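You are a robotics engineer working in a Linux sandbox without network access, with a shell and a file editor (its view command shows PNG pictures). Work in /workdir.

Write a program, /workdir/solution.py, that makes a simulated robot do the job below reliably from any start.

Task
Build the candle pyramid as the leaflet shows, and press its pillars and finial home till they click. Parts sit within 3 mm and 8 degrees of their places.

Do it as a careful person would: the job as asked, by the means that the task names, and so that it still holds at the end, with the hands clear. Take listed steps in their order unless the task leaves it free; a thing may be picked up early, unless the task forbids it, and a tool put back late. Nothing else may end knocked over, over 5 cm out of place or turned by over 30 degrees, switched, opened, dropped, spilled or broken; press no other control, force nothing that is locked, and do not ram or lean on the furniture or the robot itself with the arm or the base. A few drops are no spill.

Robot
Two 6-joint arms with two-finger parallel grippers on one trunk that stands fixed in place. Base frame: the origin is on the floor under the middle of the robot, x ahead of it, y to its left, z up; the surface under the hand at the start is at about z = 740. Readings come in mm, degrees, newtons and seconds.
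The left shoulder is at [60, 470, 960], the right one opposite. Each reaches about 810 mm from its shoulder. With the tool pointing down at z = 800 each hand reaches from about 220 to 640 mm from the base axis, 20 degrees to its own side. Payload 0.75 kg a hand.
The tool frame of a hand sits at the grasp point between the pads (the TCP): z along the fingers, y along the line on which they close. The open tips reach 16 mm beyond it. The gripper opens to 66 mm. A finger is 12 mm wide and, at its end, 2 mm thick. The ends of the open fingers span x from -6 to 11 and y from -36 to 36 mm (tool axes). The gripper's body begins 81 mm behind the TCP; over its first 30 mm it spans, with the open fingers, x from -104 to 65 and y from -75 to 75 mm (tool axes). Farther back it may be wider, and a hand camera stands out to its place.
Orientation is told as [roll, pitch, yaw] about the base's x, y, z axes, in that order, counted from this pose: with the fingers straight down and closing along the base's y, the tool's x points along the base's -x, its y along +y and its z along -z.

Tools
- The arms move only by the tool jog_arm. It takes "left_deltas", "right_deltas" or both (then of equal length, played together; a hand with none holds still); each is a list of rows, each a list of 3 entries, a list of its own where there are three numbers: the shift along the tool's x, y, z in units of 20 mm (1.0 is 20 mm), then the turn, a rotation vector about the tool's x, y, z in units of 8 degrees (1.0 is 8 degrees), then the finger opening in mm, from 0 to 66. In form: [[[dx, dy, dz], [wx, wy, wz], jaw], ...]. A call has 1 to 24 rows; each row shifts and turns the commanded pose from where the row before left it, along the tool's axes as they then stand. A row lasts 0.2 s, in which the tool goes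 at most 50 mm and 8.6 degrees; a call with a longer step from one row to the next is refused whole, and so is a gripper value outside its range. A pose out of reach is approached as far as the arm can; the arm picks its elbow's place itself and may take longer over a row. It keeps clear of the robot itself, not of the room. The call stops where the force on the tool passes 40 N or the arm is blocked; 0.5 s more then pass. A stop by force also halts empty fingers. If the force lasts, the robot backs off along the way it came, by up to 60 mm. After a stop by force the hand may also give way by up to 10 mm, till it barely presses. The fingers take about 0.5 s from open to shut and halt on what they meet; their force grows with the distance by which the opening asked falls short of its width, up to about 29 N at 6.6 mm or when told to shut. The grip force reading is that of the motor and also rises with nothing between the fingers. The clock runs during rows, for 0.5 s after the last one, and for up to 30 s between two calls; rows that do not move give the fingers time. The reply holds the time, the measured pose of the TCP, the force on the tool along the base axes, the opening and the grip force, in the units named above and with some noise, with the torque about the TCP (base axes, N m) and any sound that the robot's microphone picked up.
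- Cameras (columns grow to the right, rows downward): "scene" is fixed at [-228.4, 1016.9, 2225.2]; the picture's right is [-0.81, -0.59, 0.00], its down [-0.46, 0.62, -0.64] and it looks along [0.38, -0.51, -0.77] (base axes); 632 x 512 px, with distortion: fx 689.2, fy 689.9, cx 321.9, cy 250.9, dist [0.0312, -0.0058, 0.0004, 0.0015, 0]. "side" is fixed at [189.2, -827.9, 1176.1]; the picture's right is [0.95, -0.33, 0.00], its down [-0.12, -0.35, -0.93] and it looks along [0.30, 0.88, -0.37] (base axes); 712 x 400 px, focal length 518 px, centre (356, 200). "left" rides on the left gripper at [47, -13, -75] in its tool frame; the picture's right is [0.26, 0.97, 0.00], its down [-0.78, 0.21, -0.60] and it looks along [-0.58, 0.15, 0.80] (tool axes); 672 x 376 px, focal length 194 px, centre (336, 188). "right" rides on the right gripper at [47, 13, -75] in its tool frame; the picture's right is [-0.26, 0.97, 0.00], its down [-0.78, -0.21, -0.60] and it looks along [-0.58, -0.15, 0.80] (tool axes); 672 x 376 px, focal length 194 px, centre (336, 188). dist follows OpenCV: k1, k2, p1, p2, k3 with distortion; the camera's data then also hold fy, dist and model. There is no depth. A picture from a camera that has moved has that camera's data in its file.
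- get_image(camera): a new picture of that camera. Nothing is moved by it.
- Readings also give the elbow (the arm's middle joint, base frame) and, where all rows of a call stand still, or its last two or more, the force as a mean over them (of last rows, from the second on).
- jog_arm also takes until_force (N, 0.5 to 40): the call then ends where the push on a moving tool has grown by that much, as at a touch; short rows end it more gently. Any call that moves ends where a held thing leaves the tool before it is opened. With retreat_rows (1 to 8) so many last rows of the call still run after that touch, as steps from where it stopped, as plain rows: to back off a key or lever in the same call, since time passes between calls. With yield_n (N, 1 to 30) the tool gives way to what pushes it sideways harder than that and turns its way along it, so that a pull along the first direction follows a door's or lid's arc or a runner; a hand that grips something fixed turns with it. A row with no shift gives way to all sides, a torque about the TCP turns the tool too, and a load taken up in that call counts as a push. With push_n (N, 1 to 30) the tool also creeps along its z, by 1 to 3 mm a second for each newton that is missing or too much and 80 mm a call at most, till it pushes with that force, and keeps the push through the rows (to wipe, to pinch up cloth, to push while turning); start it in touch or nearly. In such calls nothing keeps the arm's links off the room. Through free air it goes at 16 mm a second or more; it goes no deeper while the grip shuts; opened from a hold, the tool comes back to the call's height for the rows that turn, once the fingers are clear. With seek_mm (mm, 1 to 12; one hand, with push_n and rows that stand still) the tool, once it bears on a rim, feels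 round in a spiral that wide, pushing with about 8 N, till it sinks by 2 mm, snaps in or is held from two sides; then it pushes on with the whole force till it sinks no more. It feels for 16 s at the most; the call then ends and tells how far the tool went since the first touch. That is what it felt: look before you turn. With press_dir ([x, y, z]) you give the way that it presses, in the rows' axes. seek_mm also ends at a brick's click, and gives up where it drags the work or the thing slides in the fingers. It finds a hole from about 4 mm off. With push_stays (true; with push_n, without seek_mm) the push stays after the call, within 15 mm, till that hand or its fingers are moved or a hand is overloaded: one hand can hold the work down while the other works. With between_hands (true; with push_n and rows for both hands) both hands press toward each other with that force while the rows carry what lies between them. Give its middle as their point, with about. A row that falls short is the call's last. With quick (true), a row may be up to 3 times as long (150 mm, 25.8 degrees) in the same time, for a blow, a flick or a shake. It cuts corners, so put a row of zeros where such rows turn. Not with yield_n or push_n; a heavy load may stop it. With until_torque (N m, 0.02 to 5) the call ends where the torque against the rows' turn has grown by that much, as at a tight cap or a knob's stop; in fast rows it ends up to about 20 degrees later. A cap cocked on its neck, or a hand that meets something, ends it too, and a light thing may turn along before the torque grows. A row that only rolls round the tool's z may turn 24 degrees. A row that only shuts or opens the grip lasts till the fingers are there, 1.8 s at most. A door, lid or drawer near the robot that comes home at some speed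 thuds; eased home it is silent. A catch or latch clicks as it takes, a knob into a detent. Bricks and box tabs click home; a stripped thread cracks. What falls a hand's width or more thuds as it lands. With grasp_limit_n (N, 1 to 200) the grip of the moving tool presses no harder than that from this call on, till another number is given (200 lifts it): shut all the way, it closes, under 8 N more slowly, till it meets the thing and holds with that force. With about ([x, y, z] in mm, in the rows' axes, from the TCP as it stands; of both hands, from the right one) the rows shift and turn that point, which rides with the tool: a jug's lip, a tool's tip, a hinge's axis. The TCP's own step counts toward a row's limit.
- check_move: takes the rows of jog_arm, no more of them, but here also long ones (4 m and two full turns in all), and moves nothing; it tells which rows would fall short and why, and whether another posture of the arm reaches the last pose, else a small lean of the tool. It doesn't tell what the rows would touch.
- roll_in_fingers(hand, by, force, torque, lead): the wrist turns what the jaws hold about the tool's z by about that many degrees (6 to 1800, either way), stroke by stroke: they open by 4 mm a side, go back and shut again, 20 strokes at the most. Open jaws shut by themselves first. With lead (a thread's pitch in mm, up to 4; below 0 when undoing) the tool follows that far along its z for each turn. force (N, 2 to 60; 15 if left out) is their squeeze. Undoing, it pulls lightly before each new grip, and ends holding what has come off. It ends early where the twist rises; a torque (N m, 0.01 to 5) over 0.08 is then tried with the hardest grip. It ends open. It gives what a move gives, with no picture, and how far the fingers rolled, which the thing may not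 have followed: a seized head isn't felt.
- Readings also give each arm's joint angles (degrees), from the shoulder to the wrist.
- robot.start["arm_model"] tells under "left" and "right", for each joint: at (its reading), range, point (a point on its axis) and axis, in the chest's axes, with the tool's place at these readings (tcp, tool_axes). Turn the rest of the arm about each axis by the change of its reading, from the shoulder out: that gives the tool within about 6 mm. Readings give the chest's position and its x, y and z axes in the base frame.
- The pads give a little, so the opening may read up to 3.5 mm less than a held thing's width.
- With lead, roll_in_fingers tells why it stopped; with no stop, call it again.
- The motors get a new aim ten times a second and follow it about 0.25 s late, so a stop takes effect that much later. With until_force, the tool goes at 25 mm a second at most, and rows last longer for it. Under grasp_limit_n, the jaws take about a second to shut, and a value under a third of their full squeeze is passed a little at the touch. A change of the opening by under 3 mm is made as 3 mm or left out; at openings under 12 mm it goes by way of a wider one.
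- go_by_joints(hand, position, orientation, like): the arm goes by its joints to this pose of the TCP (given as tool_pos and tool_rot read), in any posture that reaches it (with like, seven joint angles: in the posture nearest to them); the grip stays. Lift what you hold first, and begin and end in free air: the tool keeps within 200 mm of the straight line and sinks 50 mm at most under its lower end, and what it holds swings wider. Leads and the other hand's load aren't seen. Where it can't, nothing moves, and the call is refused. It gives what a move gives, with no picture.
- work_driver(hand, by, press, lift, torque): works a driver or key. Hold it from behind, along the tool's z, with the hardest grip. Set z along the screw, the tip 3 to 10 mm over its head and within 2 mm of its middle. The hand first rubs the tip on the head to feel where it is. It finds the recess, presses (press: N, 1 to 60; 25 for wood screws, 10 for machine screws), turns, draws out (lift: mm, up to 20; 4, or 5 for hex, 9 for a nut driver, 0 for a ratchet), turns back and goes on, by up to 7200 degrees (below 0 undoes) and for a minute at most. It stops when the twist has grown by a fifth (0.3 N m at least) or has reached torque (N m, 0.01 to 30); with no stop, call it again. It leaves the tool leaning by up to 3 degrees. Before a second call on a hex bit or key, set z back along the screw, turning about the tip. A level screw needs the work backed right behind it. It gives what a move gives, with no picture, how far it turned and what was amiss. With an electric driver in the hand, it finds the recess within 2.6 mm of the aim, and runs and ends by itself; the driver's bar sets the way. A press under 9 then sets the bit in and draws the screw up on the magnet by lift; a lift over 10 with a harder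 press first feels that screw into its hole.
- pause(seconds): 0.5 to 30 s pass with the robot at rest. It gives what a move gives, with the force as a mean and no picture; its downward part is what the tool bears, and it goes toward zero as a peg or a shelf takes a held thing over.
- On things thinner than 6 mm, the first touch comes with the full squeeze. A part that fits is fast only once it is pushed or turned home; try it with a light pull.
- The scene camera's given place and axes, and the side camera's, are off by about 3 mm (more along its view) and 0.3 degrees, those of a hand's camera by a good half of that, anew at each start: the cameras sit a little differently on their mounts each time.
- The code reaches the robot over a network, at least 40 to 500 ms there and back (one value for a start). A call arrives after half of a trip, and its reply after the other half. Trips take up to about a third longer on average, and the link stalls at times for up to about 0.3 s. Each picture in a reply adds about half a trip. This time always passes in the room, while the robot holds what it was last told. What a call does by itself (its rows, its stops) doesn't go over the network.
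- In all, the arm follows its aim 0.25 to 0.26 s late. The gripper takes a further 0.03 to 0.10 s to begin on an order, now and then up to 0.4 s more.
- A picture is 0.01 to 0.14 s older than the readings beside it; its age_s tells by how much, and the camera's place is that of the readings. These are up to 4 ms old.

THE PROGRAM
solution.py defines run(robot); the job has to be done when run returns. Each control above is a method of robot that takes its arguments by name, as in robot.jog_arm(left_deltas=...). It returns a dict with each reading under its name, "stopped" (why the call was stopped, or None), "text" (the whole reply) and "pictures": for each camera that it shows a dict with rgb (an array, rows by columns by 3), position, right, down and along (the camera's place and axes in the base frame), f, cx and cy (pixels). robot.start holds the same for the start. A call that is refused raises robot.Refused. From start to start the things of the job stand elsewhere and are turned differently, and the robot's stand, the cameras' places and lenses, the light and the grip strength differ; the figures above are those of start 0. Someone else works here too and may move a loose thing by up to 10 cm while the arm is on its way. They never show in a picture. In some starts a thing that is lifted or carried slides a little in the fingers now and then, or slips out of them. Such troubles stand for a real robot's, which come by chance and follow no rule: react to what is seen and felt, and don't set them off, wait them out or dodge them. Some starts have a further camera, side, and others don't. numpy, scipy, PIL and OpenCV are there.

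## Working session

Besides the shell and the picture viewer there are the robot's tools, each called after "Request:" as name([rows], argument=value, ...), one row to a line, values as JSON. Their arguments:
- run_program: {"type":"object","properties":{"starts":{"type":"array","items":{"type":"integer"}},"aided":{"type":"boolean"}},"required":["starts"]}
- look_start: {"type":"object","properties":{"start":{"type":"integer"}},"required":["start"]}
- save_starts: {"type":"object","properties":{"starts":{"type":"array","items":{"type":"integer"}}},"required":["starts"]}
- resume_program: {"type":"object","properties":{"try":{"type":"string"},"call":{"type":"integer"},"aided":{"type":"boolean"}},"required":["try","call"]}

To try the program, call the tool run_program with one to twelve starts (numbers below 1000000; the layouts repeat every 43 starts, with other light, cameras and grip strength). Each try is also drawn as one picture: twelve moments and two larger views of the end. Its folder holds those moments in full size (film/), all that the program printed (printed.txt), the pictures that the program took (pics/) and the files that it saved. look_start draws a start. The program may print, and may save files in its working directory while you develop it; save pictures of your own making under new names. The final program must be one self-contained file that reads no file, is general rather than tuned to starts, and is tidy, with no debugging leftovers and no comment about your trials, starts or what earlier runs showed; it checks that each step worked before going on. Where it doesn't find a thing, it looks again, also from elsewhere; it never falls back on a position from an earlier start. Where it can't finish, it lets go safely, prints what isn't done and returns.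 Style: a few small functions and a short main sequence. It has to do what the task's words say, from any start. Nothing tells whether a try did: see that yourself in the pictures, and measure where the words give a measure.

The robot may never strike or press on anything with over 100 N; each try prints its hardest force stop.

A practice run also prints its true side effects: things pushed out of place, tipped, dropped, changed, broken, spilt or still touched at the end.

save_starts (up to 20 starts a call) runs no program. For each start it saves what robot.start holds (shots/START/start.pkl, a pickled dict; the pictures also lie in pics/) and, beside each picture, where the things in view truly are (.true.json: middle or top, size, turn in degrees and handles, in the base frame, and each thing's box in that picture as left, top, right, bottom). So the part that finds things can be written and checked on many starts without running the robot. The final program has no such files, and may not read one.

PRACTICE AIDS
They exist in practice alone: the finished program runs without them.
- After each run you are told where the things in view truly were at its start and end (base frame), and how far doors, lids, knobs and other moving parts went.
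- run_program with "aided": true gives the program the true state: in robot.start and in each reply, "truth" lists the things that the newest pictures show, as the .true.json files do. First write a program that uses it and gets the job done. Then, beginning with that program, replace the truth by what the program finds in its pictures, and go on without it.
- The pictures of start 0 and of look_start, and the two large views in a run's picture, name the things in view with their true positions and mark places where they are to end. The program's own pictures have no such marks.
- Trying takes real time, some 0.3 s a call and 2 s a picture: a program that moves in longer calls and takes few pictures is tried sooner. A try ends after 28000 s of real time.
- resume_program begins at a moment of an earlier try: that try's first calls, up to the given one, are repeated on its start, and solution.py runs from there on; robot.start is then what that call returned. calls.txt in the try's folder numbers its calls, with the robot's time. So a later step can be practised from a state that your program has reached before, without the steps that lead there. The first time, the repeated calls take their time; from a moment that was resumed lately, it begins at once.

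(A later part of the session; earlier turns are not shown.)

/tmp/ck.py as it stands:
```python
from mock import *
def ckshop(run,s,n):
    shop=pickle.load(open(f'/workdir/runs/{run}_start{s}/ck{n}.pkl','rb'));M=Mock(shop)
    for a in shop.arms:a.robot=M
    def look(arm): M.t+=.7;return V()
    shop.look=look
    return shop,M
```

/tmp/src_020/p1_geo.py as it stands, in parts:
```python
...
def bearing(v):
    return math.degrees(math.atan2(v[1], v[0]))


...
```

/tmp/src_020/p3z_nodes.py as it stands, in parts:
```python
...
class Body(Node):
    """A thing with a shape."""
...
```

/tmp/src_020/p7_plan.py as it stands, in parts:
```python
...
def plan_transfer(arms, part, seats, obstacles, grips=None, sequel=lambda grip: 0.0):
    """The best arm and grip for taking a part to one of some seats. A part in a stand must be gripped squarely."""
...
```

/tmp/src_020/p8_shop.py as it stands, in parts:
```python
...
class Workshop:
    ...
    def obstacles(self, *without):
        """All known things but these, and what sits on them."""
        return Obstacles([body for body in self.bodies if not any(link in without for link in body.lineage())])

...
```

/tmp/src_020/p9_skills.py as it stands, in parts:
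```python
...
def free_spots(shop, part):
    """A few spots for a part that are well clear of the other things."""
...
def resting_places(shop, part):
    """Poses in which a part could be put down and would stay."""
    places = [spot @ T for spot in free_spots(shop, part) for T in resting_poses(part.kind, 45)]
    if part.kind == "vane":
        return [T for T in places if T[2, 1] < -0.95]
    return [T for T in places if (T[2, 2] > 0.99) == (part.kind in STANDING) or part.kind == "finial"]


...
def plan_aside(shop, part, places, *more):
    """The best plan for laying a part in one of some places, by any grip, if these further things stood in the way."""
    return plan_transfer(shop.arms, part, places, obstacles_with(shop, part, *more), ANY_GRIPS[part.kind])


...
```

```bash
cd /tmp; export OMP_NUM_THREADS=1 OPENBLAS_NUM_THREADS=1; cat > t70.py <<'EOF'
from ck import *
np.set_printoptions(precision=2,suppress=True,linewidth=200)
for n in (599,614):
    shop,M=ckshop('020',440,n)
    f=shop.one('finial');print(n,f.middle,f.T[:3,2],'base',shop.one('base').T[:3,3],'board',shop.one('left board').T[:3,3],'leaflet',shop.one('leaflet').T[:3,3])
    print('outline',np.array(shop.outline).round().tolist())
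    print('spots',[T[:3,3] for T in free_spots(shop,f)])
    pl=resting_places(shop,f);up=[T for T in pl if T[2,2]>.99]
    print('up',plan_aside(shop,f,up).cost)
    ob=shop.obstacles(f)
    print([ (T[:2,3].round().tolist(),round(T[2,2],1),round(bearing(T[:3,2])),round(plan_transfer(shop.arms,Body('finial',T),up,ob).cost,1), round(plan_aside(shop,f,[T]).cost,1)) for T in pl])
EOF
python3 t70.py
```

```text
599 [570.56 214.85 751.16] [ 0.04 -0.96 -0.27] base [417.14  75.4  740.2 ] board [572.5  322.42 747.82] leaflet [686.64  86.61 745.61]
outline [[896.0, 592.0], [796.0, 644.0], [772.0, 648.0], [616.0, 648.0], [384.0, 616.0], [320.0, 600.0], [312.0, 560.0], [308.0, 480.0], [308.0, -524.0], [312.0, -540.0], [316.0, -544.0], [404.0, -548.0], [592.0, -552.0], [816.0, -556.0], [828.0, -556.0], [896.0, -552.0]]
spots [array([420., 340., 748.]), array([520., 360., 748.]), array([600., 200., 740.])]
up inf
[([420.0, 340.0], 1.0, 0, 0.6, inf), ([443.0, 340.0], 0.0, 180, 3.3, 1.5), ([436.0, 356.0], 0.0, -135, 5.8, 1.6), ([420.0, 363.0], 0.0, -90, 4.3, 1.6), ([404.0, 356.0], 0.0, -45, 2.1, 3.0), ([397.0, 340.0], 0.0, 0, 2.1, 3.0), ([404.0, 324.0], 0.0, 45, 3.1, 1.7), ([420.0, 317.0], 0.0, 90, 5.8, 1.6), ([436.0, 324.0], 0.0, 135, 6.6, 1.5), ([520.0, 360.0], 1.0, 0, 0.5, inf), ([543.0, 360.0], 0.0, 180, 3.6, 1.6), ([536.0, 376.0], 0.0, -135, 2.5, 1.7), ([520.0, 383.0], 0.0, -90, 2.2, 1.7), ([504.0, 376.0], 0.0, -45, 4.6, 1.5), ([497.0, 360.0], 0.0, 0, 5.5, 1.6), ([504.0, 344.0], 0.0, 45, 2.4, 1.5), ([520.0, 337.0], 0.0, 90, 2.0, 1.7), ([536.0, 344.0], 0.0, 135, 6.8, 1.6), ([600.0, 200.0], 1.0, 0, 0.3, inf), ([623.0, 200.0], 0.0, 180, 3.5, 7.2), ([616.0, 216.0], 0.0, -135, inf, 3.3), ([600.0, 223.0], 0.0, -90, inf, 2.0), ([584.0, 216.0], 0.0, -45, inf, 1.7), ([577.0, 200.0], 0.0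, 0, inf, 1.4), ([584.0, 184.0], 0.0, 45, inf, 2.7), ([600.0, 177.0], 0.0, 90, 2.7, 4.7), ([616.0, 184.0], 0.0, 135, 4.2, inf)]
614 [602.47 200.12 748.63] [ 0.71 -0.7   0.02] base [417.06  75.64 740.2 ] board [572.43 322.43 747.83] leaflet [686.64  86.61 745.61]
outline [[896.0, 592.0], [796.0, 644.0], [772.0, 648.0], [616.0, 648.0], [384.0, 616.0], [320.0, 600.0], [312.0, 560.0], [308.0, 480.0], [308.0, -524.0], [312.0, -540.0], [316.0, -544.0], [404.0, -548.0], [592.0, -552.0], [816.0, -556.0], [828.0, -556.0], [896.0, -552.0]]
spots [array([420., 340., 748.]), array([520., 360., 748.]), array([600., 200., 740.])]
up inf
[([420.0, 340.0], 1.0, 0, 0.6, inf), ([443.0, 340.0], 0.0, 180, 3.2, 2.9), ([436.0, 356.0], 0.0, -135, 5.8, 1.9), ([420.0, 363.0], 0.0, -90, 4.2, 1.7), ([404.0, 356.0], 0.0, -45, 2.1, 2.1), ([397.0, 340.0], 0.0, 0, 2.1, 2.1), ([404.0, 324.0], 0.0, 45, 3.1, 1.7), ([420.0, 317.0], 0.0, 90, 5.8, 1.9), ([436.0, 324.0], 0.0, 135, 6.6, 3.1), ([520.0, 360.0], 1.0, 0, 0.5, inf), ([543.0, 360.0], 0.0, 180, 3.6, 3.1), ([536.0, 376.0], 0.0, -135, 2.5, 1.9), ([520.0, 383.0], 0.0, -90, 2.2, 1.6), ([504.0, 376.0], 0.0, -45, 4.6, 1.4), ([497.0, 360.0], 0.0, 0, 5.5, 1.5), ([504.0, 344.0], 0.0, 45, 2.4, 1.6), ([520.0, 337.0], 0.0, 90, 2.0, 1.8), ([536.0, 344.0], 0.0, 135, 6.7, 3.1), ([600.0, 200.0], 1.0, 0, 0.3, inf), ([623.0, 200.0], 0.0, 180, 3.5, 6.3), ([616.0, 216.0], 0.0, -135, inf, 3.7), ([600.0, 223.0], 0.0, -90, inf, 2.4), ([584.0, 216.0], 0.0, -45, inf, 1.4), ([577.0, 200.0], 0.0, 0, inf, 1.4), ([584.0, 184.0], 0.0, 45, inf, 3.0), ([600.0, 177.0], 0.0, 90, 2.7, 3.8), ([616.0, 184.0], 0.0, 135, 4.2, inf)]
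```

```bash
cd /workdir; cat /tmp/lg; W=200 /tmp/lg 020 433 590 676 "zzzz" | cut -c1-170
```

```text
#!/bin/bash
# lg run start from to [extra filter]
awk -v a=$3 -v b=$4 '{n=substr($1,2)+0; if(n>=a&&n<=b) print}' /workdir/runs/$1_start$2/out.txt | grep -v "None stops so far: [0-9]*$${5:+\\|$5}" | sed 's/^\[\([0-9]*\) [0-9]* [0-9]*\]/\1/;s/  */ /g;s/\[ /[/g;s/ \]/]/g;s/\(0\.[0-9][0-9]\)[0-9]*/\1/g' | cut -c1-${W:-170}
590 near vane (128, 0.51) [-0.77 -19.47 -28.17 -0.24 -0.26 0.06]
592 near vane (137, 0.33) [-0.17 -7.37 -13.01 0.04 -0.01 0.25]
592 moved? vane 125.0 0.33 -> 0.33 [-0.95 1.09 -0.84 0.1 0.52 -0.38]
593 close [1.03 -1.51 0.28 0.05 0.06 -0.12]
594 close [0.69 -0.58 -0.79 -0.05 0.16 0.04]
599 doubted ('vane', 163, 0.17)
599 STEP vane 6
599 PASS 250 inf None
599 PLAN vane left 9.22 [9.5 0.8 13.8] [-0. 0.45 -0.89] [-22. 48. 72. -12. 45. 11.]
599 turns 7.2 {}
599 PASS 1586 5.63 ('left', 29, array([9.5, 0.8, 13.8]), array([0.01, -0.13, -0.99]), 1.5)
601 near vane (181, 0.51) [-2.23 -7.22 -33.55 -0.17 0.18 -0.64]
601 twin vane 0.74 0.62 -1.03
603 near vane (193, 0.47) [0.51 -1.37 -14.31 -0.13 0.07 -0.24]
604 close [1.37 -0.43 2.44 0.16 0.56 -0.16]
605 close [1.55 -0.19 2.47 -0.03 0.26 -0.11]
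606 width 27.9 29
608 moved? vane 189.0 0.4 -> 0.46 [-0.03 0.12 0.4 -0.31 -0.77 -0.14]
608 held (190, 0.39) [0.26 0.1 -0.09 -0.34 0.51 0.1] 27.9 None
608 onward right 0.03 (1.6, array([66. , -4.65, 7.21]), array([-0.21, 0.76, 0.62]), 15.140149516201244)
608 meeting 0.84 [254. -181. 916.] (array([-84., 49., 48., 40., 59., -19.]), array([0.61, -0.37, -0.7])) (array([28., 4., 123., 65., 64., 119.]), array([-0.21, 0.79, -0.5
610 held (189, 0.46) [-0.24 -0.09 0.01 0.23 -0.4 0.33] 27.9 None
612 near vane (151, 0.73) [-8.97 30.41 -21.19 -0.48 0.95 -0.57]
614 near vane (172, 0.68) [-3.9 15.4 -8.69 -0.11 -0.04 0.32]
615 close [-1.14 -0.35 0.67 0.21 -0.31 0.11]
616 width 1.1 1.6
619 given (178, 0.57)
620 held (64, 0.48) [-0.28 -1.28 0.37 0.12 0.18 0.58] 1.1 None
620 onward left 4.27 (5, array([10. , 0. , 12.5]), array([-0.03, 0. , -1.]), 25.0)
620 meeting 1.7 [279. 215. 946.] (array([80., 45., 54., -61., 51., -42.]), array([0.73, 0.49, -0.48])) (array([-17., 20., 110., -59., 96., 79.]), array([-0.66, -0.66, -0.
624 moved? vane 67.0 0.38 -> 0.54 YES [0.88 -3.14 -0.07 0.47 0.63 2.48]
624 held (67, 0.53) [0.9 -1.72 -0.42 0.33 0.83 3.22] 1.1 None
626 near vane (150, 0.60) [-27.22 -24.09 -13.97 -1.13 0.19 0.04]
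628 near vane (172, 0.58) [-12.86 -10.77 -4.58 0.21 -0.21 0.48]
629 close [-0.29 -0.93 -0.18 -0.09 0.03 -0.27]
630 width 3.9 5
633 given (150, 0.53)
634 held (50, 0.54) [0.56 -0.56 0.53 0.57 -0.1 0.34] 3.9 None
634 carry 0 [-54. 30. 70. -1. 79. -164.]
638 doubted ('vane', 88, 0.11)
638 held (51, 0.45) [0.03 -0.01 0.05 0.18 -0.18 -0.11] 3.9 (118, 0.63)
638 moved? base 1285.0 0.41 -> 0.41 [-0.03 -0.03 0. 0. 0. 0.15]
638 moved? hub 932.0 0.44 -> 0.48 YES [0.12 -0.31 -0.02 1.84 1.27 -119.89]
638 TROUBLE vane 6 its place has moved
639 STEP vane 6
639 carry 0 [-52. 45. 43. -3. 93. -42.]
641 doubted ('vane', 291, 0.07)
641 moved? vane 50.0 0.26 -> 0.24 [-0.01 0.05 0.54 0.27 0.3 0.86]
641 held (50, 0.25) [0.15 -0.03 0.08 0.07 0.16 0.] 3.9 (120, 0.60)
641 moved? base 1423.0 0.39 -> 0.4 [0.08 -0.03 0. -0. 0. -0.03]
641 moved? hub 761.0 0.36 -> 0.48 YES [0.17 0.34 -0.03 -1.8 -2.19 119.96]
641 TROUBLE vane 6 its place has moved
642 STEP vane 6
642 carry 0 [-54. 30. 69. -1. 81. -164.]
644 doubted ('vane', 214, 0.17) ('vane', 82, 0.1)
644 held (49, 0.44) [-0.03 -0.06 0.09 0.11 -0.02 0.05] 3.9 (112, 0.61)
644 moved? base 1271.0 0.31 -> 0.41 YES [-0.3 -0.14 0.01 0. -0. 1.06]
644 moved? hub 917.0 0.45 -> 0.5 YES [-0.02 -0.37 -0.02 2.55 2.27 -119.7]
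644 TROUBLE vane 6 its place has moved
645 STEP vane 6
645 carry 97 [-13. 39. 87. -2. 55. -12.]
647 held (49, 0.56) [-0.02 -0.02 -0.07 0.05 -0.11 0.04] 3.9 None
652 doubted ('vane', 154, 0.05)
652 moved? vane 167.0 0.05 -> 0.23 [-2.64 -2.87 -9.34 -47.52 -9.8 6.28]
652 left (154, 0.05) False
652 TROUBLE vane 6 it didn't stay where it was put
654 doubted ('vane', 100, 0.05)
656 doubted ('vane', 99, 0.03)
658 doubted ('vane', 102, 0.11)
658 twin vane 0.72 0.63 -1.39
658 found vane [555. 371. 759.] [0.15 -0.99 0.08]
658 STEP vane 6
658 PASS 250 1.34 ('left', 1.6, array([66. , -4.65, 7.21]), array([0.15, 0.73, -0.67]), 3)
658 PLAN vane None inf
658 turns 9.0 {}
658 PASS 1586 3.14 ('left', 1.6, array([66. , -4.65, 7.21]), array([0.15, 0.73, -0.67]), 3)
658 turns 9.0 {30: 8.2, 60: 6.1, 90: 7.6, -90: 4.8, -150: 5.8}
658 rotor -60.0 1.9349516164955733
660 doubted ('vane', 62, 0.09)
660 near vane (132, 0.48) [1.78 -6.87 -43.97 0.26 0.31 0.18]
660 moved? base 1207.0 0.39 -> 0.39 [0.07 0.06 -0. 0. -0. -0.32]
660 moved? hub 1179.0 0.39 -> 0.39 [0.09 0.33 -0.13 -2.37 -1.54 119.87]
662 doubted ('vane', 88, 0.13)
662 near vane (155, 0.40) [1.84 -2.79 -13.99 0.02 -0.22 -0.33]
662 moved? base 1391.0 0.38 -> 0.37 [0.05 -0.03 -0. 0. -0. -0.32]
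662 moved? hub 1398.0 0.36 -> 0.37 [0. 0.26 -0.1 -2.3 -1.62 119.79]
662 moved? vane 146.0 0.41 -> 0.43 [-0.1 -0.35 -0.68 -0.8 -0.01 -0.06]
663 close [-0.58 -0.11 -1.21 -0.02 -0.43 0.01]
668 doubted ('vane', 23, 0.02)
668 moved? base 1361.0 0.36 -> 0.37 [0.07 0.11 0. -0. -0. -0.05]
668 moved? hub 975.0 0.35 -> 0.35 [-0.04 0.13 0.2 0.06 0.05 -0.03]
668 STEP vane 6
668 PASS 250 1.34 ('left', 1.6, array([66. , -4.65, 7.21]), array([0.15, 0.73, -0.67]), 3)
668 PLAN vane None inf
668 turns 9.0 {}
668 PASS 1586 3.14 ('left', 1.6, array([66. , -4.65, 7.21]), array([0.15, 0.73, -0.67]), 3)
668 turns 9.0 {-30: 3.5, 90: 7.4, -90: 5.2}
668 rotor -30.0 1.7320052598720774
670 doubted ('vane', 184, 0.03)
670 near vane (137, 0.44) [6.75 0.32 -33.85 -0.18 -0.09 -0.05]
670 moved? base 1495.0 0.41 -> 0.41 [0.04 -0.04 -0. -0. -0. -0.05]
670 moved? hub 1095.0 0.38 -> 0.45 YES [0.22 0.13 -0.03 -2.52 0.18 119.92]
672 near vane (162, 0.31) [-3.16 2.03 -13.08 0.81 0.21 0.5]
672 moved? base 1490.0 0.41 -> 0.42 [0.02 0.02 0. 0. 0. 0.19]
672 moved? vane 148.0 0.32 -> 0.39 YES [0.94 0.63 -1.07 -0.7 -0.88 -0.2]
672 TROUBLE vane 6 out of reach
674 STEP vane 6
674 GIVING UP vane 6
676 STEP finial 1
676 stand up 2.08 ('left', array([0., 0., 31.]), array([-0.74, 0.02, -0.67]))
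```

```bash
cd /workdir; W=200 /tmp/lg 020 433 380 590 "zzzz" | grep "STEP\|doubt\|SITS\|left (\|YES\|rotor\|PLAN\|carry\|BLOCK\|>>" | cut -c1-170
```

```text
389 left (115, 0.62) True
389 SITS spindle [0.23 -0.52 0.97 0.2]
389 STEP hub 1
389 PLAN hub left 1.1 [-0. -0. 11.] [-0. 0. -1.] [-24. 22. 123. -1. 34. -4.]
399 carry 0 [-55. 39. 58. -1. 83. -1.]
414 left (309, 0.70) True
414 SITS hub [-0.28 -0.34 0.97 1.12]
414 STEP vane 1
414 PLAN vane left 1.52 [6. -0. 12.5] [0.17 0. -0.98] [15. 18. 136. -36. 38. 60.]
422 carry 2 [-55. 35. 61. -2. 74. 4.]
437 left (132, 0.47) True
437 SITS vane [0.05 -0.25 0.46 0.93]
437 STEP vane 2
437 PLAN vane left 2.07 [6. -0. 12.5] [0.03 -0. -1.] [-1. 32. 100. -2. 48. 93.]
445 carry 3 [-53. 37. 58. 1. 87. -113.]
458 left (140, 0.40) True
458 SITS vane [-0.32 -0.15 0.16 1.99]
458 STEP vane 3
458 PLAN vane left 2.12 [6. -0. 12.5] [0.03 0. -1.] [-1. 39. 86. -2. 55. 92.]
466 carry 0 [-56. 37. 58. -3. 88. 125.]
468 doubted ('pillar', 29, 0.15)
470 doubted ('pillar', 28, 0.16)
478 left (150, 0.45) True
478 SITS vane [-0.14 0.09 0.5 1.18]
478 STEP vane 4
478 PLAN vane left 2.56 [10. -0. 12.5] [0.1 -0. -0.99] [0. 47. 70. -6. 63. 95.]
486 doubted ('vane', 308, 0.11)
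486 moved? left board 887.0 0.23 -> 0.63 YES [-1.04 0.78 0. 0. -0. 0.63]
486 carry 1 [-54. 40. 54. 5. 84. -57.]
500 left (133, 0.33) True
500 SITS vane [-0.17 0.17 0.41 1.76]
500 STEP vane 5
500 PLAN vane left 2.56 [10. -0. 12.5] [0.1 0. -0.99] [1. 25. 113. -8. 42. 98.]
509 carry 0 [-55. 40. 52. -7. 87. 67.]
519 BLOCKED vane (0, 0) -4.1
534 left (144, 0.34) True
534 SITS vane [-0.08 0.22 0.54 2.2]
534 STEP vane 6
534 PLAN vane left 8.8 [9.5 0.8 13.8] [-0. 0.45 -0.89] [-22. 48. 72. -12. 45. 11.]
534 rotor -60.0 1.8361632106665082
545 STEP vane 6
545 PLAN vane None inf
545 rotor 60.0 2.0385101636756153
547 doubted ('pillar', 34, 0.2)
549 doubted ('pillar', 37, 0.21)
555 doubted ('vane', 120, 0.18)
555 STEP vane 6
555 PLAN vane left 8.88 [9.5 0.8 13.8] [-0. 0.45 -0.89] [-22. 48. 72. -12. 45. 11.]
555 rotor -60.0 2.2985845573262327
565 STEP vane 6
565 PLAN vane None inf
565 rotor 60.0 2.9850202090576974
577 STEP vane 6
577 PLAN vane left 8.97 [9.5 0.8 13.8] [-0. 0.45 -0.89] [-22. 48. 72. -12. 45. 11.]
577 rotor -30.0 2.3097696360187747
580 doubted ('pillar', 39, 0.2)
580 moved? vane 126.0 0.28 -> 0.46 YES [-0.66 0.12 0. -2.48 -0.4 -0.3]
588 STEP vane 6
588 PLAN vane None inf
588 rotor 30.0 3.123742098331917
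```

```bash
cd /workdir; export OMP_NUM_THREADS=1 OPENBLAS_NUM_THREADS=1; python3 /tmp/sh.py 020 "[(433,590),(433,599),(433,638),(433,641)]" "(1.0,(0,376,0,672),2)"
```

```text
(no output)
```

View /workdir/v/a.png

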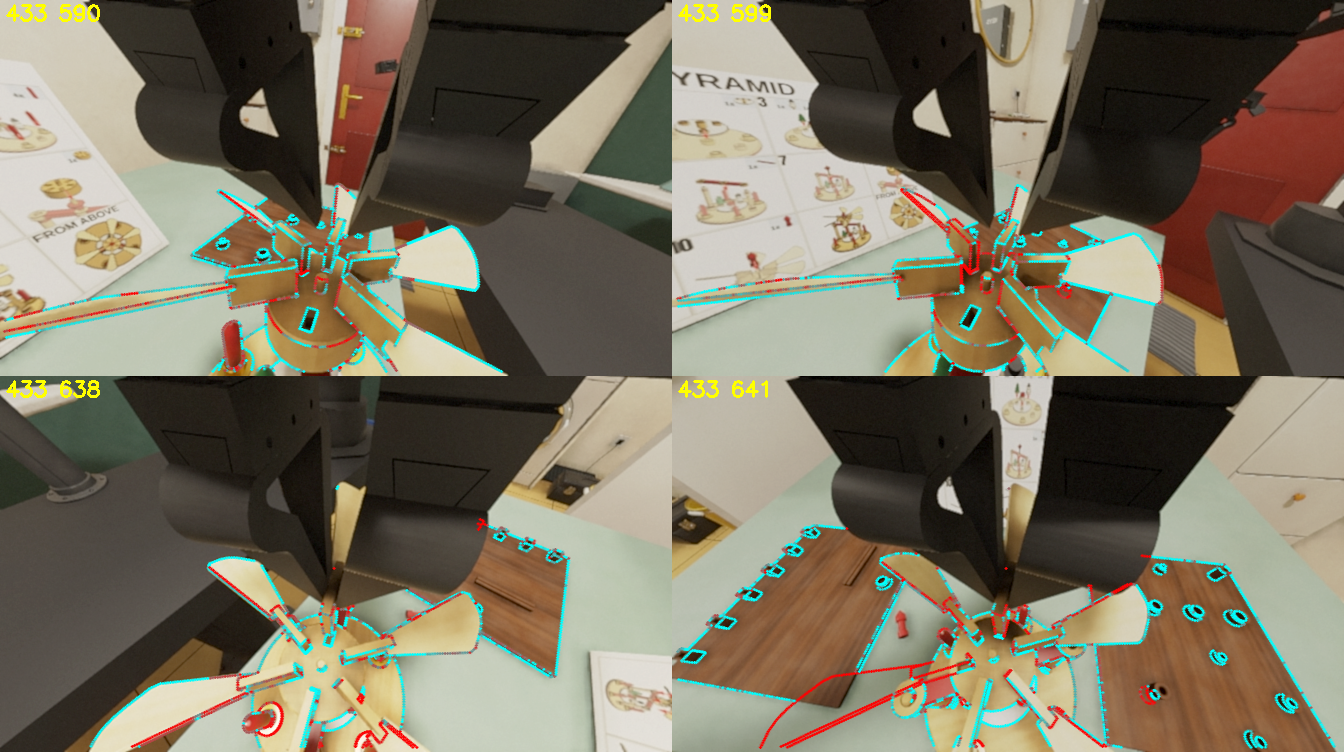

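```bash
cd /workdir; W=200 /tmp/lf 020 433 534 600 "turns\|PLAN\|rotor\|PASS" | cut -c1-150; echo; W=200 /tmp/lg 020 431 270 562 "zzzz" | grep "STEP\|doubt\|SITS\|left (\|YES\|rotor\|PLAN\|carry\|BLOCK\|>>\|TROUB\|turns\|found\|onward" | cut -c1-150
```

```text
534 PASS 250 inf None
534 PLAN vane left 8.8 [9.5 0.8 13.8] [-0. 0.45 -0.89] [-22. 48. 72. -12. 45. 11.]
534 PASS 1586 5.63 ('left', 29, array([9.5, 0.8, 13.8]), array([0.01, -0.13, -0.99]), 1.5)
534 rotor -60.0 1.8361632106665082
545 PASS 250 inf None
545 PLAN vane None inf
545 rotor 60.0 2.0385101636756153
555 PASS 250 inf None
555 PLAN vane left 8.88 [9.5 0.8 13.8] [-0. 0.45 -0.89] [-22. 48. 72. -12. 45. 11.]
555 PASS 1586 5.63 ('left', 29, array([9.5, 0.8, 13.8]), array([0.01, -0.13, -0.99]), 1.5)
555 rotor -60.0 2.2985845573262327
565 PASS 250 inf None
565 PLAN vane None inf
565 rotor 60.0 2.9850202090576974
577 PASS 250 inf None
577 PLAN vane left 8.97 [9.5 0.8 13.8] [-0. 0.45 -0.89] [-22. 48. 72. -12. 45. 11.]
577 PASS 1586 5.63 ('left', 29, array([9.5, 0.8, 13.8]), array([0.01, -0.13, -0.99]), 1.5)
577 rotor -30.0 2.3097696360187747
588 PASS 250 inf None
588 PLAN vane None inf
588 rotor 30.0 3.123742098331917
599 PASS 250 inf None
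599 PLAN vane left 9.22 [9.5 0.8 13.8] [-0. 0.45 -0.89] [-22. 48. 72. -12. 45. 11.]
599 PASS 1586 5.63 ('left', 29, array([9.5, 0.8, 13.8]), array([0.01, -0.13, -0.99]), 1.5)

271 doubted ('hub', 21, 0.06)
275 >> None heard: snap
279 doubted ('hub', 25, 0.08)
279 SITS pillar [0.13 0.15 1.59 0.54]
279 STEP yoke 1
279 PLAN yoke left 0.61 [-22. -0. 5.5] [0.34 0. -0.94] [-29. 45. 81. 13. 41. -43.]
284 doubted ('vane', 33, 0.21)
288 carry 0 [-59. 42. 61. 9. 63. -41.]
290 doubted ('base', 315, 0.03) ('turntable', 90, 0.05) ('toadstool', 52, 0.02) ('candle', 30, 0.13) ('candle', 39, 0.01) ('candle', 33, 0.0) ('pillar
290 moved? yoke 345.0 0.42 -> 0.52 YES [-0.19 0.38 0.61 -2.19 0.13 0.39]
290 moved? base 651.0 0.04 -> 0.55 YES [23.17 -1.6 0.02 -0. -0. 1.4]
290 TROUBLE yoke 1 its place has moved
291 STEP yoke 1
291 carry 0 [-56. 44. 58. 6. 63. -39.]
295 doubted ('pillar', 35, 0.07)
297 doubted ('pillar', 37, 0.08)
303 left (298, 0.57) True
303 SITS yoke [0.82 0.04 -1.2 0.24]
303 STEP spindle 1
303 PLAN spindle right 1.2 [-0. 0. 130.] [0.47 0.05 -0.88] [2. 35. 76. 4. 44. -8.]
312 carry 0 [47. 29. 82. 6. 41. -11.]
314 doubted ('base', 66, 0.08) ('candle', 25, 0.0) ('yoke', 120, 0.03)
314 moved? base 155.0 0.06 -> 0.69 YES [-22. 1.79 -0.02 0. -0. -1.03]
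314 TROUBLE spindle 1 its place has moved
315 STEP spindle 1
315 carry 0 [49. 26. 86. 3. 39. -5.]
329 doubted ('hub', 152, 0.18) ('left board', 218, 0.22)
331 doubted ('hub', 150, 0.16) ('left board', 219, 0.21)
337 left (124, 0.55) True
337 SITS spindle [-0.14 0.39 0.89 0.17]
337 STEP hub 1
337 PLAN hub left 1.0 [0. 0. 11.] [0.07 0.34 -0.94] [-48. 37. 98. 25. 37. -69.]
340 doubted ('base', 387, 0.11) ('turntable', 128, 0.02) ('candle', 85, 0.02)
342 doubted ('base', 429, 0.1) ('turntable', 17, 0.03) ('candle', 65, 0.02)
346 doubted ('base', 350, 0.11) ('turntable', 100, 0.06) ('candle', 114, 0.02)
346 carry 0 [-54. 43. 54. -3. 66. -2.]
348 doubted ('base', 228, 0.03) ('turntable', 73, 0.06) ('toadstool', 26, 0.0) ('snowman', 68, 0.05) ('right board', 196, 0.16) ('candle', 30, 0.05) (
348 moved? base 607.0 0.04 -> 0.56 YES [23.03 -1.79 0.03 -0. -0. 1.31]
348 TROUBLE hub 1 its place has moved
349 STEP hub 1
349 carry 0 [-52. 47. 45. -4. 70. 1.]
351 doubted ('right board', 180, 0.18)
353 doubted ('right board', 192, 0.2)
355 doubted ('right board', 197, 0.18)
362 left (319, 0.72) True
362 SITS hub [0.11 -0.55 1.36 0.29]
362 STEP vane 1
362 PLAN vane left 3.13 [10. -0. 12.5] [0.56 0. -0.83] [1. 52. 68. -40. 68. 106.]
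371 carry 1 [-49. 45. 51. -20. 58. 29.]
377 doubted ('right board', 264, 0.21)
387 doubted ('right board', 252, 0.18)
387 left (123, 0.56) True
387 SITS vane [-0.34 -0.14 0.36 1.49]
387 STEP vane 2
387 PLAN vane left 5.22 [9.5 0.8 13.8] [0. 0.71 -0.71] [-23. 36. 105. 13. 67. 26.]
389 doubted ('left board', 66, 0.17)
391 doubted ('left board', 92, 0.17)
396 moved? vane 311.0 0.28 -> 0.48 YES [-0.17 0.2 0.94 -0.67 -3.68 0.03]
396 carry 4 [-42. 38. 65. -49. 63. 78.]
398 doubted ('right board', 308, 0.22)
408 left (231, 0.61) True
408 SITS vane [0.12 0.11 0.15 1.64]
408 STEP vane 3
408 PLAN vane None inf
408 turns 9.0 {60: 6.7, -60: 4.4, 90: 7.1, -90: 4.4, 120: 7.6, -120: 5.0}
408 rotor -60.0 inf
408 rotor 60.0 3.581051482736817
410 doubted ('right board', 198, 0.2)
412 doubted ('right board', 165, 0.16)
419 STEP vane 3
419 PLAN vane left 6.0 [9.5 0.8 13.8] [0. 0.54 -0.84] [-13. 42. 86. 22. 25. -38.]
428 doubted ('vane', 281, 0.12)
428 moved? vane 269.0 0.12 -> 0.45 YES [-2.28 0.07 0.77 0.24 0.28 0.72]
428 carry 3 [-44. 44. 50. -34. 76. 69.]
443 left (223, 0.52) True
443 SITS vane [0.06 0.09 0.68 1.98]
443 STEP vane 4
443 PLAN vane None inf
443 turns 9.0 {60: 8.5, 90: 8.3, 120: 8.8, 150: 10.1}
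443 rotor 60.0 3.366342117941098
446 doubted ('base', 140, 0.06) ('hub', 296, 0.08) ('vane', 316, 0.03) ('vane', 101, 0.13) ('vane', 117, 0.08) ('snowman', 21, 0.02) ('candle', 30, 0.
446 TROUBLE vane 4 it isn't where it was
448 doubted ('base', 279, 0.07) ('hub', 103, 0.17) ('vane', 125, 0.06) ('vane', 90, 0.18) ('vane', 134, 0.19) ('pillar', 24, 0.2) ('yoke', 63, 0.04)
448 moved? base 994.0 0.11 -> 0.59 YES [-22.63 2.44 -0.05 0. -0. -1.51]
448 STEP vane 4
448 PLAN vane None inf
448 turns 9.0 {30: 8.5, 60: 8.0, 90: 8.4, -90: 9.6, 120: 8.8, 150: 9.7, -150: 10.4}
448 rotor 60.0 5.153668463922237
462 doubted ('base', 290, 0.06) ('hub', 165, 0.13) ('vane', 80, 0.11) ('vane', 105, 0.04) ('vane', 102, 0.04) ('yoke', 183, 0.03)
462 STEP vane 4
462 PLAN vane left 6.99 [9.5 0.8 13.8] [-0. 0.45 -0.89] [-16. 31. 107. 27. 22. -45.]
471 doubted ('vane', 195, 0.06) ('vane', 270, 0.08)
471 moved? vane 249.0 0.08 -> 0.37 YES [-3.47 -0.12 0.64 0.62 -2.01 0.34]
471 moved? left board 455.0 0.37 -> 0.61 YES [1.3 0.07 -0. 0. 0. -0.04]
471 carry 2 [-48. 42. 51. -25. 78. 64.]
473 doubted ('base', 65, 0.06) ('turntable', 79, 0.05) ('hub', 231, 0.06) ('vane', 55, 0.15) ('vane', 258, 0.05) ('vane', 45, 0.06) ('fir', 26, 0.0) (
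473 TROUBLE vane 4 the hub isn't where it was
477 doubted ('hub', 97, 0.02) ('vane', 89, 0.14) ('vane', 105, 0.1) ('pillar', 37, 0.11) ('yoke', 75, 0.03)
479 doubted ('hub', 77, 0.12) ('vane', 102, 0.12) ('vane', 97, 0.04) ('vane', 80, 0.13) ('pillar', 32, 0.1) ('yoke', 95, 0.07)
479 found base [426. -71. 756.] [0. 0.01 1.]
479 STEP vane 4
479 turns 9.0 {30: 5.3, 60: 2.7}
479 rotor 60.0 1.808433914052875
481 doubted ('vane', 307, 0.02) ('vane', 99, 0.06) ('vane', 86, 0.14)
481 moved? hub 549.0 0.12 -> 0.45 YES [0.21 0.29 0.02 -0.5 0.12 -32.]
481 moved? hub 504.0 0.45 -> 0.56 YES [0.17 -0.05 -0.02 -0.24 2.16 179.51]
490 >> None right hand out of reach, approached as far as the arm can: row 1 (row 1: joint 6 at its end (1 is at the shoulder); short by 5.0 mm and 1.
490 TROUBLE vane 4 out of reach
491 STEP vane 4
491 turns 9.0 {-90: 8.9, -150: 4.1}
491 rotor -60.0 1.7484105306452
494 doubted ('base', 97, 0.05) ('turntable', 24, 0.0) ('hub', 255, 0.08) ('vane', 230, 0.07) ('vane', 55, 0.04) ('vane', 92, 0.03) ('pillar', 37, 0.02
494 TROUBLE vane 4 it isn't where it was
497 doubted ('hub', 82, 0.16) ('vane', 113, 0.14) ('vane', 95, 0.07) ('vane', 86, 0.05) ('pillar', 31, 0.09) ('yoke', 78, 0.07)
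499 doubted ('hub', 110, 0.13) ('vane', 86, 0.15) ('vane', 89, 0.12) ('vane', 105, 0.06) ('pillar', 28, 0.09) ('yoke', 71, 0.03)
499 found base [407. -52. 754.] [0.01 0.01 1.]
499 STEP vane 4
499 carry 49 [6. 37. 90. -4. 55. 4.]
507 left (207, 0.36) True
507 STEP vane 4
507 PLAN vane left 10.33 [9.5 0.8 13.8] [-0. 0.45 -0.89] [6. 37. 91. -5. 53. -0.]
507 turns 8.3 {-60: 6.5, -90: 6.9, -120: 7.6, -150: 8.4}
507 rotor -60.0 2.2145155202517905
509 doubted ('vane', 203, 0.05) ('vane', 135, 0.1)
509 moved? hub 613.0 0.28 -> 0.62 YES [-0.12 -0.14 -0.06 -0.73 2.74 120.28]
518 STEP vane 4
518 PLAN vane left 12.03 [9.5 0.8 13.8] [0. 0.45 -0.89] [-19. 25. 119. 42. 18. 118.]
518 turns 9.0 {-90: 7.4, -120: 7.5, 150: 10.3, -150: 8.0, 180: 8.6}
518 rotor -60.0 3.410532652033278
530 STEP vane 4
530 PLAN vane left 9.79 [9.5 0.8 13.8] [-0. 0.45 -0.89] [6. 37. 91. -5. 53. -0.]
530 turns 7.8 {-30: 6.3, -60: 6.5, -90: 7.0, -120: 7.6}
530 rotor -30.0 2.23581521733206
542 STEP vane 4
542 PLAN vane left 7.47 [9.5 0.8 13.8] [-0. 0.71 -0.71] [6. 30. 109. -7. 25. 1.]
542 turns 5.5 {-60: 6.5}
542 rotor -60.0 2.4704955490850304
552 STEP vane 4
552 PLAN vane left 5.41 [9.5 0.8 13.8] [-0. 0.63 -0.78] [6. 32. 104. -6. 34. 1.]
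555 doubted ('vane', 253, 0.08)
555 TROUBLE vane 4 it isn't where it was
557 doubted ('vane', 106, 0.12)
561 doubted ('vane', 109, 0.13)
561 found vane [516. 482. 751.] [0.18 -0.98 0.05]
561 STEP vane 4
```

```bash
cd /workdir; W=200 /tmp/lg 020 431 0 130 "zzzz" | grep -v " at \| held \| close " | cut -c1-190 | head -70
```

```text
25 right board [0.54, 0.57, 0.67, 0.61, 0.64, 0.57]
25 left board [0.68, 0.6, 0.58, 0.65, 0.64, 0.53]
25 found base [597. -15. 756.] [0.01 -0.01 1.]
25 stand 0.0 [-3.15 -6.36 -0.3 -10.15 -2.57 6.43]
25 stand 0.76 [-0.05 -0.3 -0.8 -2.05 1.84 0.12]
25 stand 0.74 [0. -0.32 -0.84 -2.28 1.71 0.46]
25 stand 0.78 [-0.1 0.04 -1.01 -2.22 1.27 0.16]
25 stand 0.75 [0.18 0.07 -1.01 -2.13 1.24 0.15]
25 stand 0.69 [0.09 0.34 -0.61 -1.1 1.63 -0.26]
25 found turntable [425. -235. 768.] [0.01 -0.01 1.]
25 found hub [429. 137. 763.] [-0. 0.01 1.]
25 twin vane 0.67 0.58 -1.26
25 found vane [351. 387. 749.] [0.05 -0.96 0.28]
25 found fir [354. -362. 768.] [0. 0. 1.]
25 found toadstool [521. -450. 771.] [-0. 0. 1.]
25 found snowman [532. -388. 774.] [0. -0. 1.]
25 twin finial 0.69 0.57 -0.39
25 found finial [624. 185. 757.] [1. 0.01 0.03]
25 STEP the base
27 doubted ('base', 925, 0.05) ('finial', 16, 0.07)
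27 near base (925, 0.05) [18.23 12.68 -26.61 0.3 0. -0.44]
27 moved? base 758.0 0.05 -> 0.64 YES [-23.33 -4.65 -0. -0. 0. -1.59]
29 near base (1051, 0.53) [8.8 5.68 -9.56 0.41 -0.05 -0.27]
31 width 21.4 21.4
31 slide right [-159.71 -0.24 -0.01 0. 0. -32.9] [62. 47. 80. -45. 46. 93.]
32 slid [4.09 -5.55 -0.58 0.1 0.01 -1.04] [3.7 5.2 -4.7]
35 doubted ('hub', 286, 0.08)
35 left (942, 0.59) True
35 STEP turntable 1
35 PLAN turntable right 0.65 [-0. -0. 35.] [0.31 -0.15 -0.94] [41. 27. 110. -31. 39. 87.]
37 near turntable (485, 0.73) [10.41 -6.37 -32.72 0.33 0.3 -1.01]
39 near turntable (522, 0.70) [4.84 -2.22 -14.37 0.37 0.15 -0.17]
41 width 14.7 15.2
43 carry 0 [49. 41. 81. 5. 39. -10.]
45 doubted ('hub', 16, 0.09)
58 left (483, 0.67) True
58 SITS turntable [0.33 -0.04 -0.42 0.74]
58 STEP fir 1
58 PLAN fir right 0.81 [0. -0. 34.] [-0.05 0.4 -0.91] [5. 17. 132. 39. 37. -121.]
60 near fir (72, 0.74) [-1.78 11.66 -34.52 1.45 0.36 0.33]
62 near fir (87, 0.73) [0.25 8.26 -14. 1. -0.12 0.16]
64 width 18.4 18.2
66 carry 0 [54. 38. 83. -4. 38. 11.]
68 doubted ('left board', 178, 0.21)
72 doubted ('hub', 32, 0.14)
78 left (68, 0.74) True
78 SITS fir [-0.07 -0.02 -0.31 1.75]
78 STEP toadstool 1
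78 PLAN toadstool right 0.89 [-0. 0. 34.] [0.25 -0.23 -0.94] [7. 30. 105. -25. 35. 66.]
80 near toadstool (72, 0.67) [6.28 -6.84 -33.92 -0.62 0.04 0.61]
82 near toadstool (83, 0.63) [2.96 -3.58 -15.43 -0.26 0.05 0.15]
84 width 23.5 24
86 carry 0 [49. 35. 88. -3. 37. 6.]
88 doubted ('left board', 143, 0.16)
90 doubted ('left board', 154, 0.16)
92 doubted ('hub', 36, 0.09) ('left board', 159, 0.15)
100 doubted ('hub', 22, 0.21)
100 left (70, 0.70) True
100 SITS toadstool [-0.06 0.05 -0.7 0.49]
100 STEP snowman 1
100 PLAN snowman right 0.87 [-0. -0. 20.] [0.27 -0.07 -0.96] [12. 34. 100. -13. 34. 39.]
102 near snowman (104, 0.74) [7.13 -2.74 -34.3 0.3 0.18 -0.17]
104 near snowman (123, 0.59) [2.15 -1.74 -15.6 0.08 0.04 -0.14]
107 width 20.5 22
109 moved? snowman 115.0 0.36 -> 0.38 [-0.15 -0.17 0.16 0.28 -0.41 -0.58]
109 carry 0 [50. 46. 70. -8. 47. 24.]
111 doubted ('hub', 295, 0.1) ('left board', 238, 0.18)
111 moved? snowman 113.0 0.25 -> 0.44 YES [-0.9 0.32 0.84 -0.76 -1.71 0.29]
113 doubted ('hub', 298, 0.1) ('left board', 219, 0.13)
115 doubted ('hub', 302, 0.11) ('left board', 217, 0.14)
```

```bash
cd /workdir; sed -n 1,135p src/p6_fit.py; cat src/p3z_nodes.py
```

```text
# ---------------------------------------------------------------- fitting the model to pictures

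def shape_errors(body, points, eye, camera):
    """The covariance of the error in a body's step that comes from its shape being a little unlike the model's.

    Distance and tilt toward the camera suffer most. Each look at a part in the camera's own hand would repeat
    that error, so such a look tells little more than where in the picture the part's foot is.
    """
    own, radius = body.parent is camera.parent and not body.kind.endswith("finger"), body.shape.radius
    foot = apply(body.T, UP * body.shape.low[:, 2].min())
    pivot = points[np.argsort(np.linalg.norm(points - foot, axis=1))[:6 if own else None]].mean(0)
    distance, along = np.linalg.norm(pivot - eye), np.outer(unit(pivot - eye), unit(pivot - eye))
    error = 0.08 + 0.0006 * distance + 0.001 * radius
    doubt = 1.2 if own else 0.2 if isinstance(body.lineage()[-1], Body) else 0.5
    C = np.zeros((6, 6))
    C[:3, :3] = error ** 2 * np.eye(3) + (doubt * distance / radius) ** 2 * along
    C[3:, 3:] = np.degrees(1 / radius) ** 2 * (error ** 2 * np.eye(3) + (3 * doubt) ** 2 * (np.eye(3) - along))
    M = lever(body.middle - pivot)
    return M @ C @ M.T


def normal_equations(J, miss, trust, sigma, errors):
    """Information on a body's step from its edges, capped by what its shape's errors allow."""
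    weight = trust / np.maximum(sigma, 0.9) ** 2
    H, g = (J.T * weight) @ J, (J.T * weight) @ miss
    cap = np.linalg.inv(np.eye(6) + H @ errors)
    return cap @ H, cap @ g


def usable_edges(view, bodies, wanted):
    """The wanted bodies' edges; of the fingers only the ends, whose shape is known well."""
    edges = Edges(view, bodies, [bodies.index(body) for body in wanted])
    for body in wanted:
        if body.kind.endswith("finger"):
            edges.keep((edges.body != bodies.index(body)) | (apply(inverse(body.T), edges.points)[:, 2] > -22))
    return edges


def refine(belief, view, camera, bodies, wanted):
    """Correct all estimated poses till the wanted bodies' edges match the view."""
    total, H = np.zeros(len(belief.P)), 0 * belief.P
    for shrink in (1.0, 0.45, 0.2, 0.09, 0.04):
        view.T = camera.T
        edges = usable_edges(view, bodies, wanted)
        sigma, groups = np.zeros(len(edges.uv)), []
        for i in np.unique(edges.body):
            body, rows = bodies[i], edges.body == i
            G = belief.sensitivity(body, body.middle) - belief.sensitivity(camera, body.middle)
            J = edges.jacobian(view, body.middle)[rows]
            sigma[rows] = np.clip(1.3 * shrink * np.sqrt((J @ (G @ belief.P @ G.T) * J).sum(1).mean()), 0.8, 16)
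            groups.append((rows, G, J, shape_errors(body, edges.points[rows], view.T[:3, 3], camera)))
        if not groups:
            return
        offset, strength = edges.evidence(view, np.maximum(sigma / 3, 1))
        step = np.zeros(len(total))
        for narrow in (1.0, 0.8, 0.65, 0.5):
            H, g = 0 * belief.P, 0 * total
            for rows, G, J, errors in groups:
                width = np.maximum(narrow * sigma[rows], 0.7)
                miss, trust = soft_match(offset[rows], strength[rows], J @ (G @ step), width)
                A, b = normal_equations(J, miss, trust, width, errors)
                H, g = H + G.T @ A @ G, g + G.T @ b
            step += np.linalg.solve(np.eye(len(g)) + belief.P @ H, belief.P @ g - total - step)
        belief.correct(step)
        total += step
        if sigma.max() < 1.2 and shrink < 1:
            break
    P = np.linalg.solve(np.eye(len(H)) + belief.P @ H, belief.P)
    belief.P, view.T = (P + P.T) / 2, camera.T


def matches(view, bodies, wanted, sigma=0.8):
    """For each wanted body: how many edge points should be visible, and the share that the view bears out."""
    edges = usable_edges(view, bodies, wanted)
    if not len(edges.uv):
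        return {body: (0, 0.0) for body in wanted}
    trust = soft_match(*edges.evidence(view), np.zeros(len(edges.uv)), sigma)[1]
    rows = {body: edges.body == bodies.index(body) for body in wanted}
    return {body: (own.sum(), trust[own].sum() / max(own.sum(), 1)) for body, own in rows.items()}


def fit_alone(body, views, others, sigmas=(3.0, 1.6, 0.9)):
    """Fit one body to several views whose poses are taken as true; returns the share of edges borne out."""
    prior = np.diag(1 / np.array([3, 3, 1.5, 5, 5, 7]) ** 2)
    for sigma in sigmas:
        edges = [(Edges(view, [body] + others + view.hand, [0]), view) for view in views]
        parts = [(*e.evidence(view), e.jacobian(view, body.middle)) for e, view in edges if len(e.uv)]
        if not parts:
            return 0.0
        offset, strength, J = (np.concatenate(column) for column in zip(*parts))
        step = np.zeros(6)
        for width in np.geomspace(sigma, max(sigma / 2, 0.7), 5):
            miss, trust = soft_match(offset, strength, J @ step, width)
            step += np.linalg.solve((J.T * trust) @ J + prior, (J.T * trust) @ miss - prior @ step)
        body.local = nudged(body.local @ shift(*body.shape.middle), step) @ shift(*-body.shape.middle)
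    return trust.sum() / (len(trust) + 10)


# ---------------------------------------------------------------- searching the table

SUPPORTS = {"left board": 8.0, "right board": 8.0, "base": DISC}
CELL, LEVEL = 4.0, 7.0
SEARCH_AREA = (200, 740, -660, 640)
RESTS = {
    "base": [UP], "left board": [UP], "right board": [UP], "leaflet": [UP],
    "turntable": [UP, (0.38, 0, 0.92)], "hub": [UP, (0.25, 0, 0.97)], "yoke": [UP],
    "fir": [UP, (1, 0, -0.14)], "toadstool": [UP, (1, 0, 0.21)], "snowman": [UP, (1, 0, -0.1)],
    "finial": [UP, (1, 0, 0)], "candle": [UP, (1, 0, 0)], "pillar": [(1, 0, 0)], "spindle": [(1, 0, 0.09)],
    "vane": [(0.16, 0.99, 0), (0, 0.83, -0.55), (0.16, -0.99, 0.02), (0, -0.9, 0.4), (-0.12, -0.68, 0.72)],
}
PERIODS = {"base": 180, "turntable": 120, "hub": 60}
TWINS = {"vane": shift(0, 0, 21) @ turn("x", 180), "finial": shift(0, 0, 44) @ turn("x", 180),
         "candle": shift(0, 0, 67) @ turn("x", 180), "pillar": shift(0, 0, 127) @ turn("x", 180)}
GOOD_FIT = 0.45
SQUARED = ("left board", "right board", "leaflet")


def floor_heights(bodies, xy):
    """The height of the table, a board or the base's disc at these places."""
    heights = np.full(len(xy), TABLE_Z)
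    for body in bodies:
        if body.kind in SUPPORTS:
            T, (normals, offsets) = body.T, body.shape.planes[0]
            over = ((xy - T[:2, 3]) @ T[:2, :2] @ normals[2:, :2].T < offsets[2:]).all(1)
            heights[over] = TABLE_Z + SUPPORTS[body.kind]
    return heights


def resting_poses(kind, step=10):
    """The poses in which a thing may rest on the plane z = 0, with its middle over the origin."""
    shape, poses = SHAPES[kind], []
    for up in RESTS[kind]:
        T = pose(np.zeros(3), Rotation.align_vectors([UP], [up])[0].as_matrix())
        T = shift(*-apply(T, shape.middle)[:2], -apply(T, shape.vertices)[:, 2].min()) @ T
        upright = np.array_equal(up, UP)
# ---------------------------------------------------------------- estimated poses

class Node:
    """A pose that is kept relative to a parent node (None: the base frame)."""

    def __init__(self, local, parent=None):
        self.local, self.parent, self.slot = local, parent, None

    @property
    def T(self):
        return self.parent.T @ self.local if self.parent else self.local

    def lineage(self):
        return [self] + (self.parent.lineage() if self.parent else [])

    def spread(self):
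        """The step in base axes that each of the node's six unknowns causes."""
        return np.kron(np.eye(2), self.T[:3, :3])

    def correct(self, step):
        self.local = self.local @ nudged(np.eye(4), step)


class Body(Node):
    """A thing with a shape."""

    def __init__(self, kind, local, parent=None):
        super().__init__(local, parent)
        self.kind, self.shape = kind, SHAPES[kind]
        self.seat, self.clicked = None, False

    @property
    def middle(self):
        return apply(self.T, self.shape.middle)


def lever(offset):
    """Turns a step about one point into the same step about a point at this offset."""
    M = np.eye(6)
    M[:3, 3:] = np.radians(np.cross(offset, np.eye(3)))
    return M


class Belief:
    """The joint uncertainty of all estimated poses: the covariance of a Kalman filter."""

    def __init__(self):
        self.nodes, self.P = [], np.zeros((0, 0))

    def reset(self, node, sigma, frame=None):
        """Forget what is known of a node's pose on its parent, but for these spreads."""
        if node not in self.nodes:
            node.slot = slice(len(self.P), len(self.P) + 6)
            self.nodes.append(node)
            self.P = np.pad(self.P, (0, 6))
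        self.P[node.slot] = self.P[:, node.slot] = 0
        self.loosen(node, sigma, frame)
        return node

    def loosen(self, node, sigma, frame=None):
        """Add uncertainty (mm and degrees) along and about the axes of a frame, by default the node's own."""
        A = np.eye(6)
        if frame is not None:
            relative = inverse(node.T) @ frame
            A = lever(-relative[:3, 3]) @ np.kron(np.eye(2), relative[:3, :3])
        self.P[node.slot, node.slot] += A * np.square(sigma) @ A.T

    def attach(self, body, parent, T, sigma, frame=None):
        body.parent, body.local = parent, inverse(parent.T) @ T if parent else T
        return self.reset(body, sigma, frame)

    def fade(self, node, kept, sigma):
        """Let a node's pose drift back toward its parent's, keeping this share of the difference."""
        node.local = nudged(np.eye(4), kept * step_between(np.eye(4), node.local))
        self.P[node.slot] *= kept
        self.P[:, node.slot] *= kept
        self.loosen(node, np.multiply(sigma, math.sqrt(1 - kept ** 2)))

    def sensitivity(self, node, point):
        """The node's step about a point per unit of each unknown."""
        G = np.zeros((6, len(self.P)))
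        for link in node.lineage():
            if link.slot:
                G[:, link.slot] = lever(point - link.T[:3, 3]) @ link.spread()
        return G

    def correct(self, step):
        for node in self.nodes:
            node.correct(step[node.slot])

    def measure(self, row, miss, sigma):
        """Correct the belief by one measured value, which changes with the unknowns as this row tells."""
        gain = self.P @ row / (row @ self.P @ row + sigma ** 2)
        self.P -= np.outer(gain, row @ self.P)
        self.correct(gain * miss)

    def save(self):
        return self.P.copy(), [vars(node).copy() for node in self.nodes]

    def restore(self, saved):
        self.P = saved[0].copy()
        for node, fields in zip(self.nodes, saved[1]):
            vars(node).update(fields)
```

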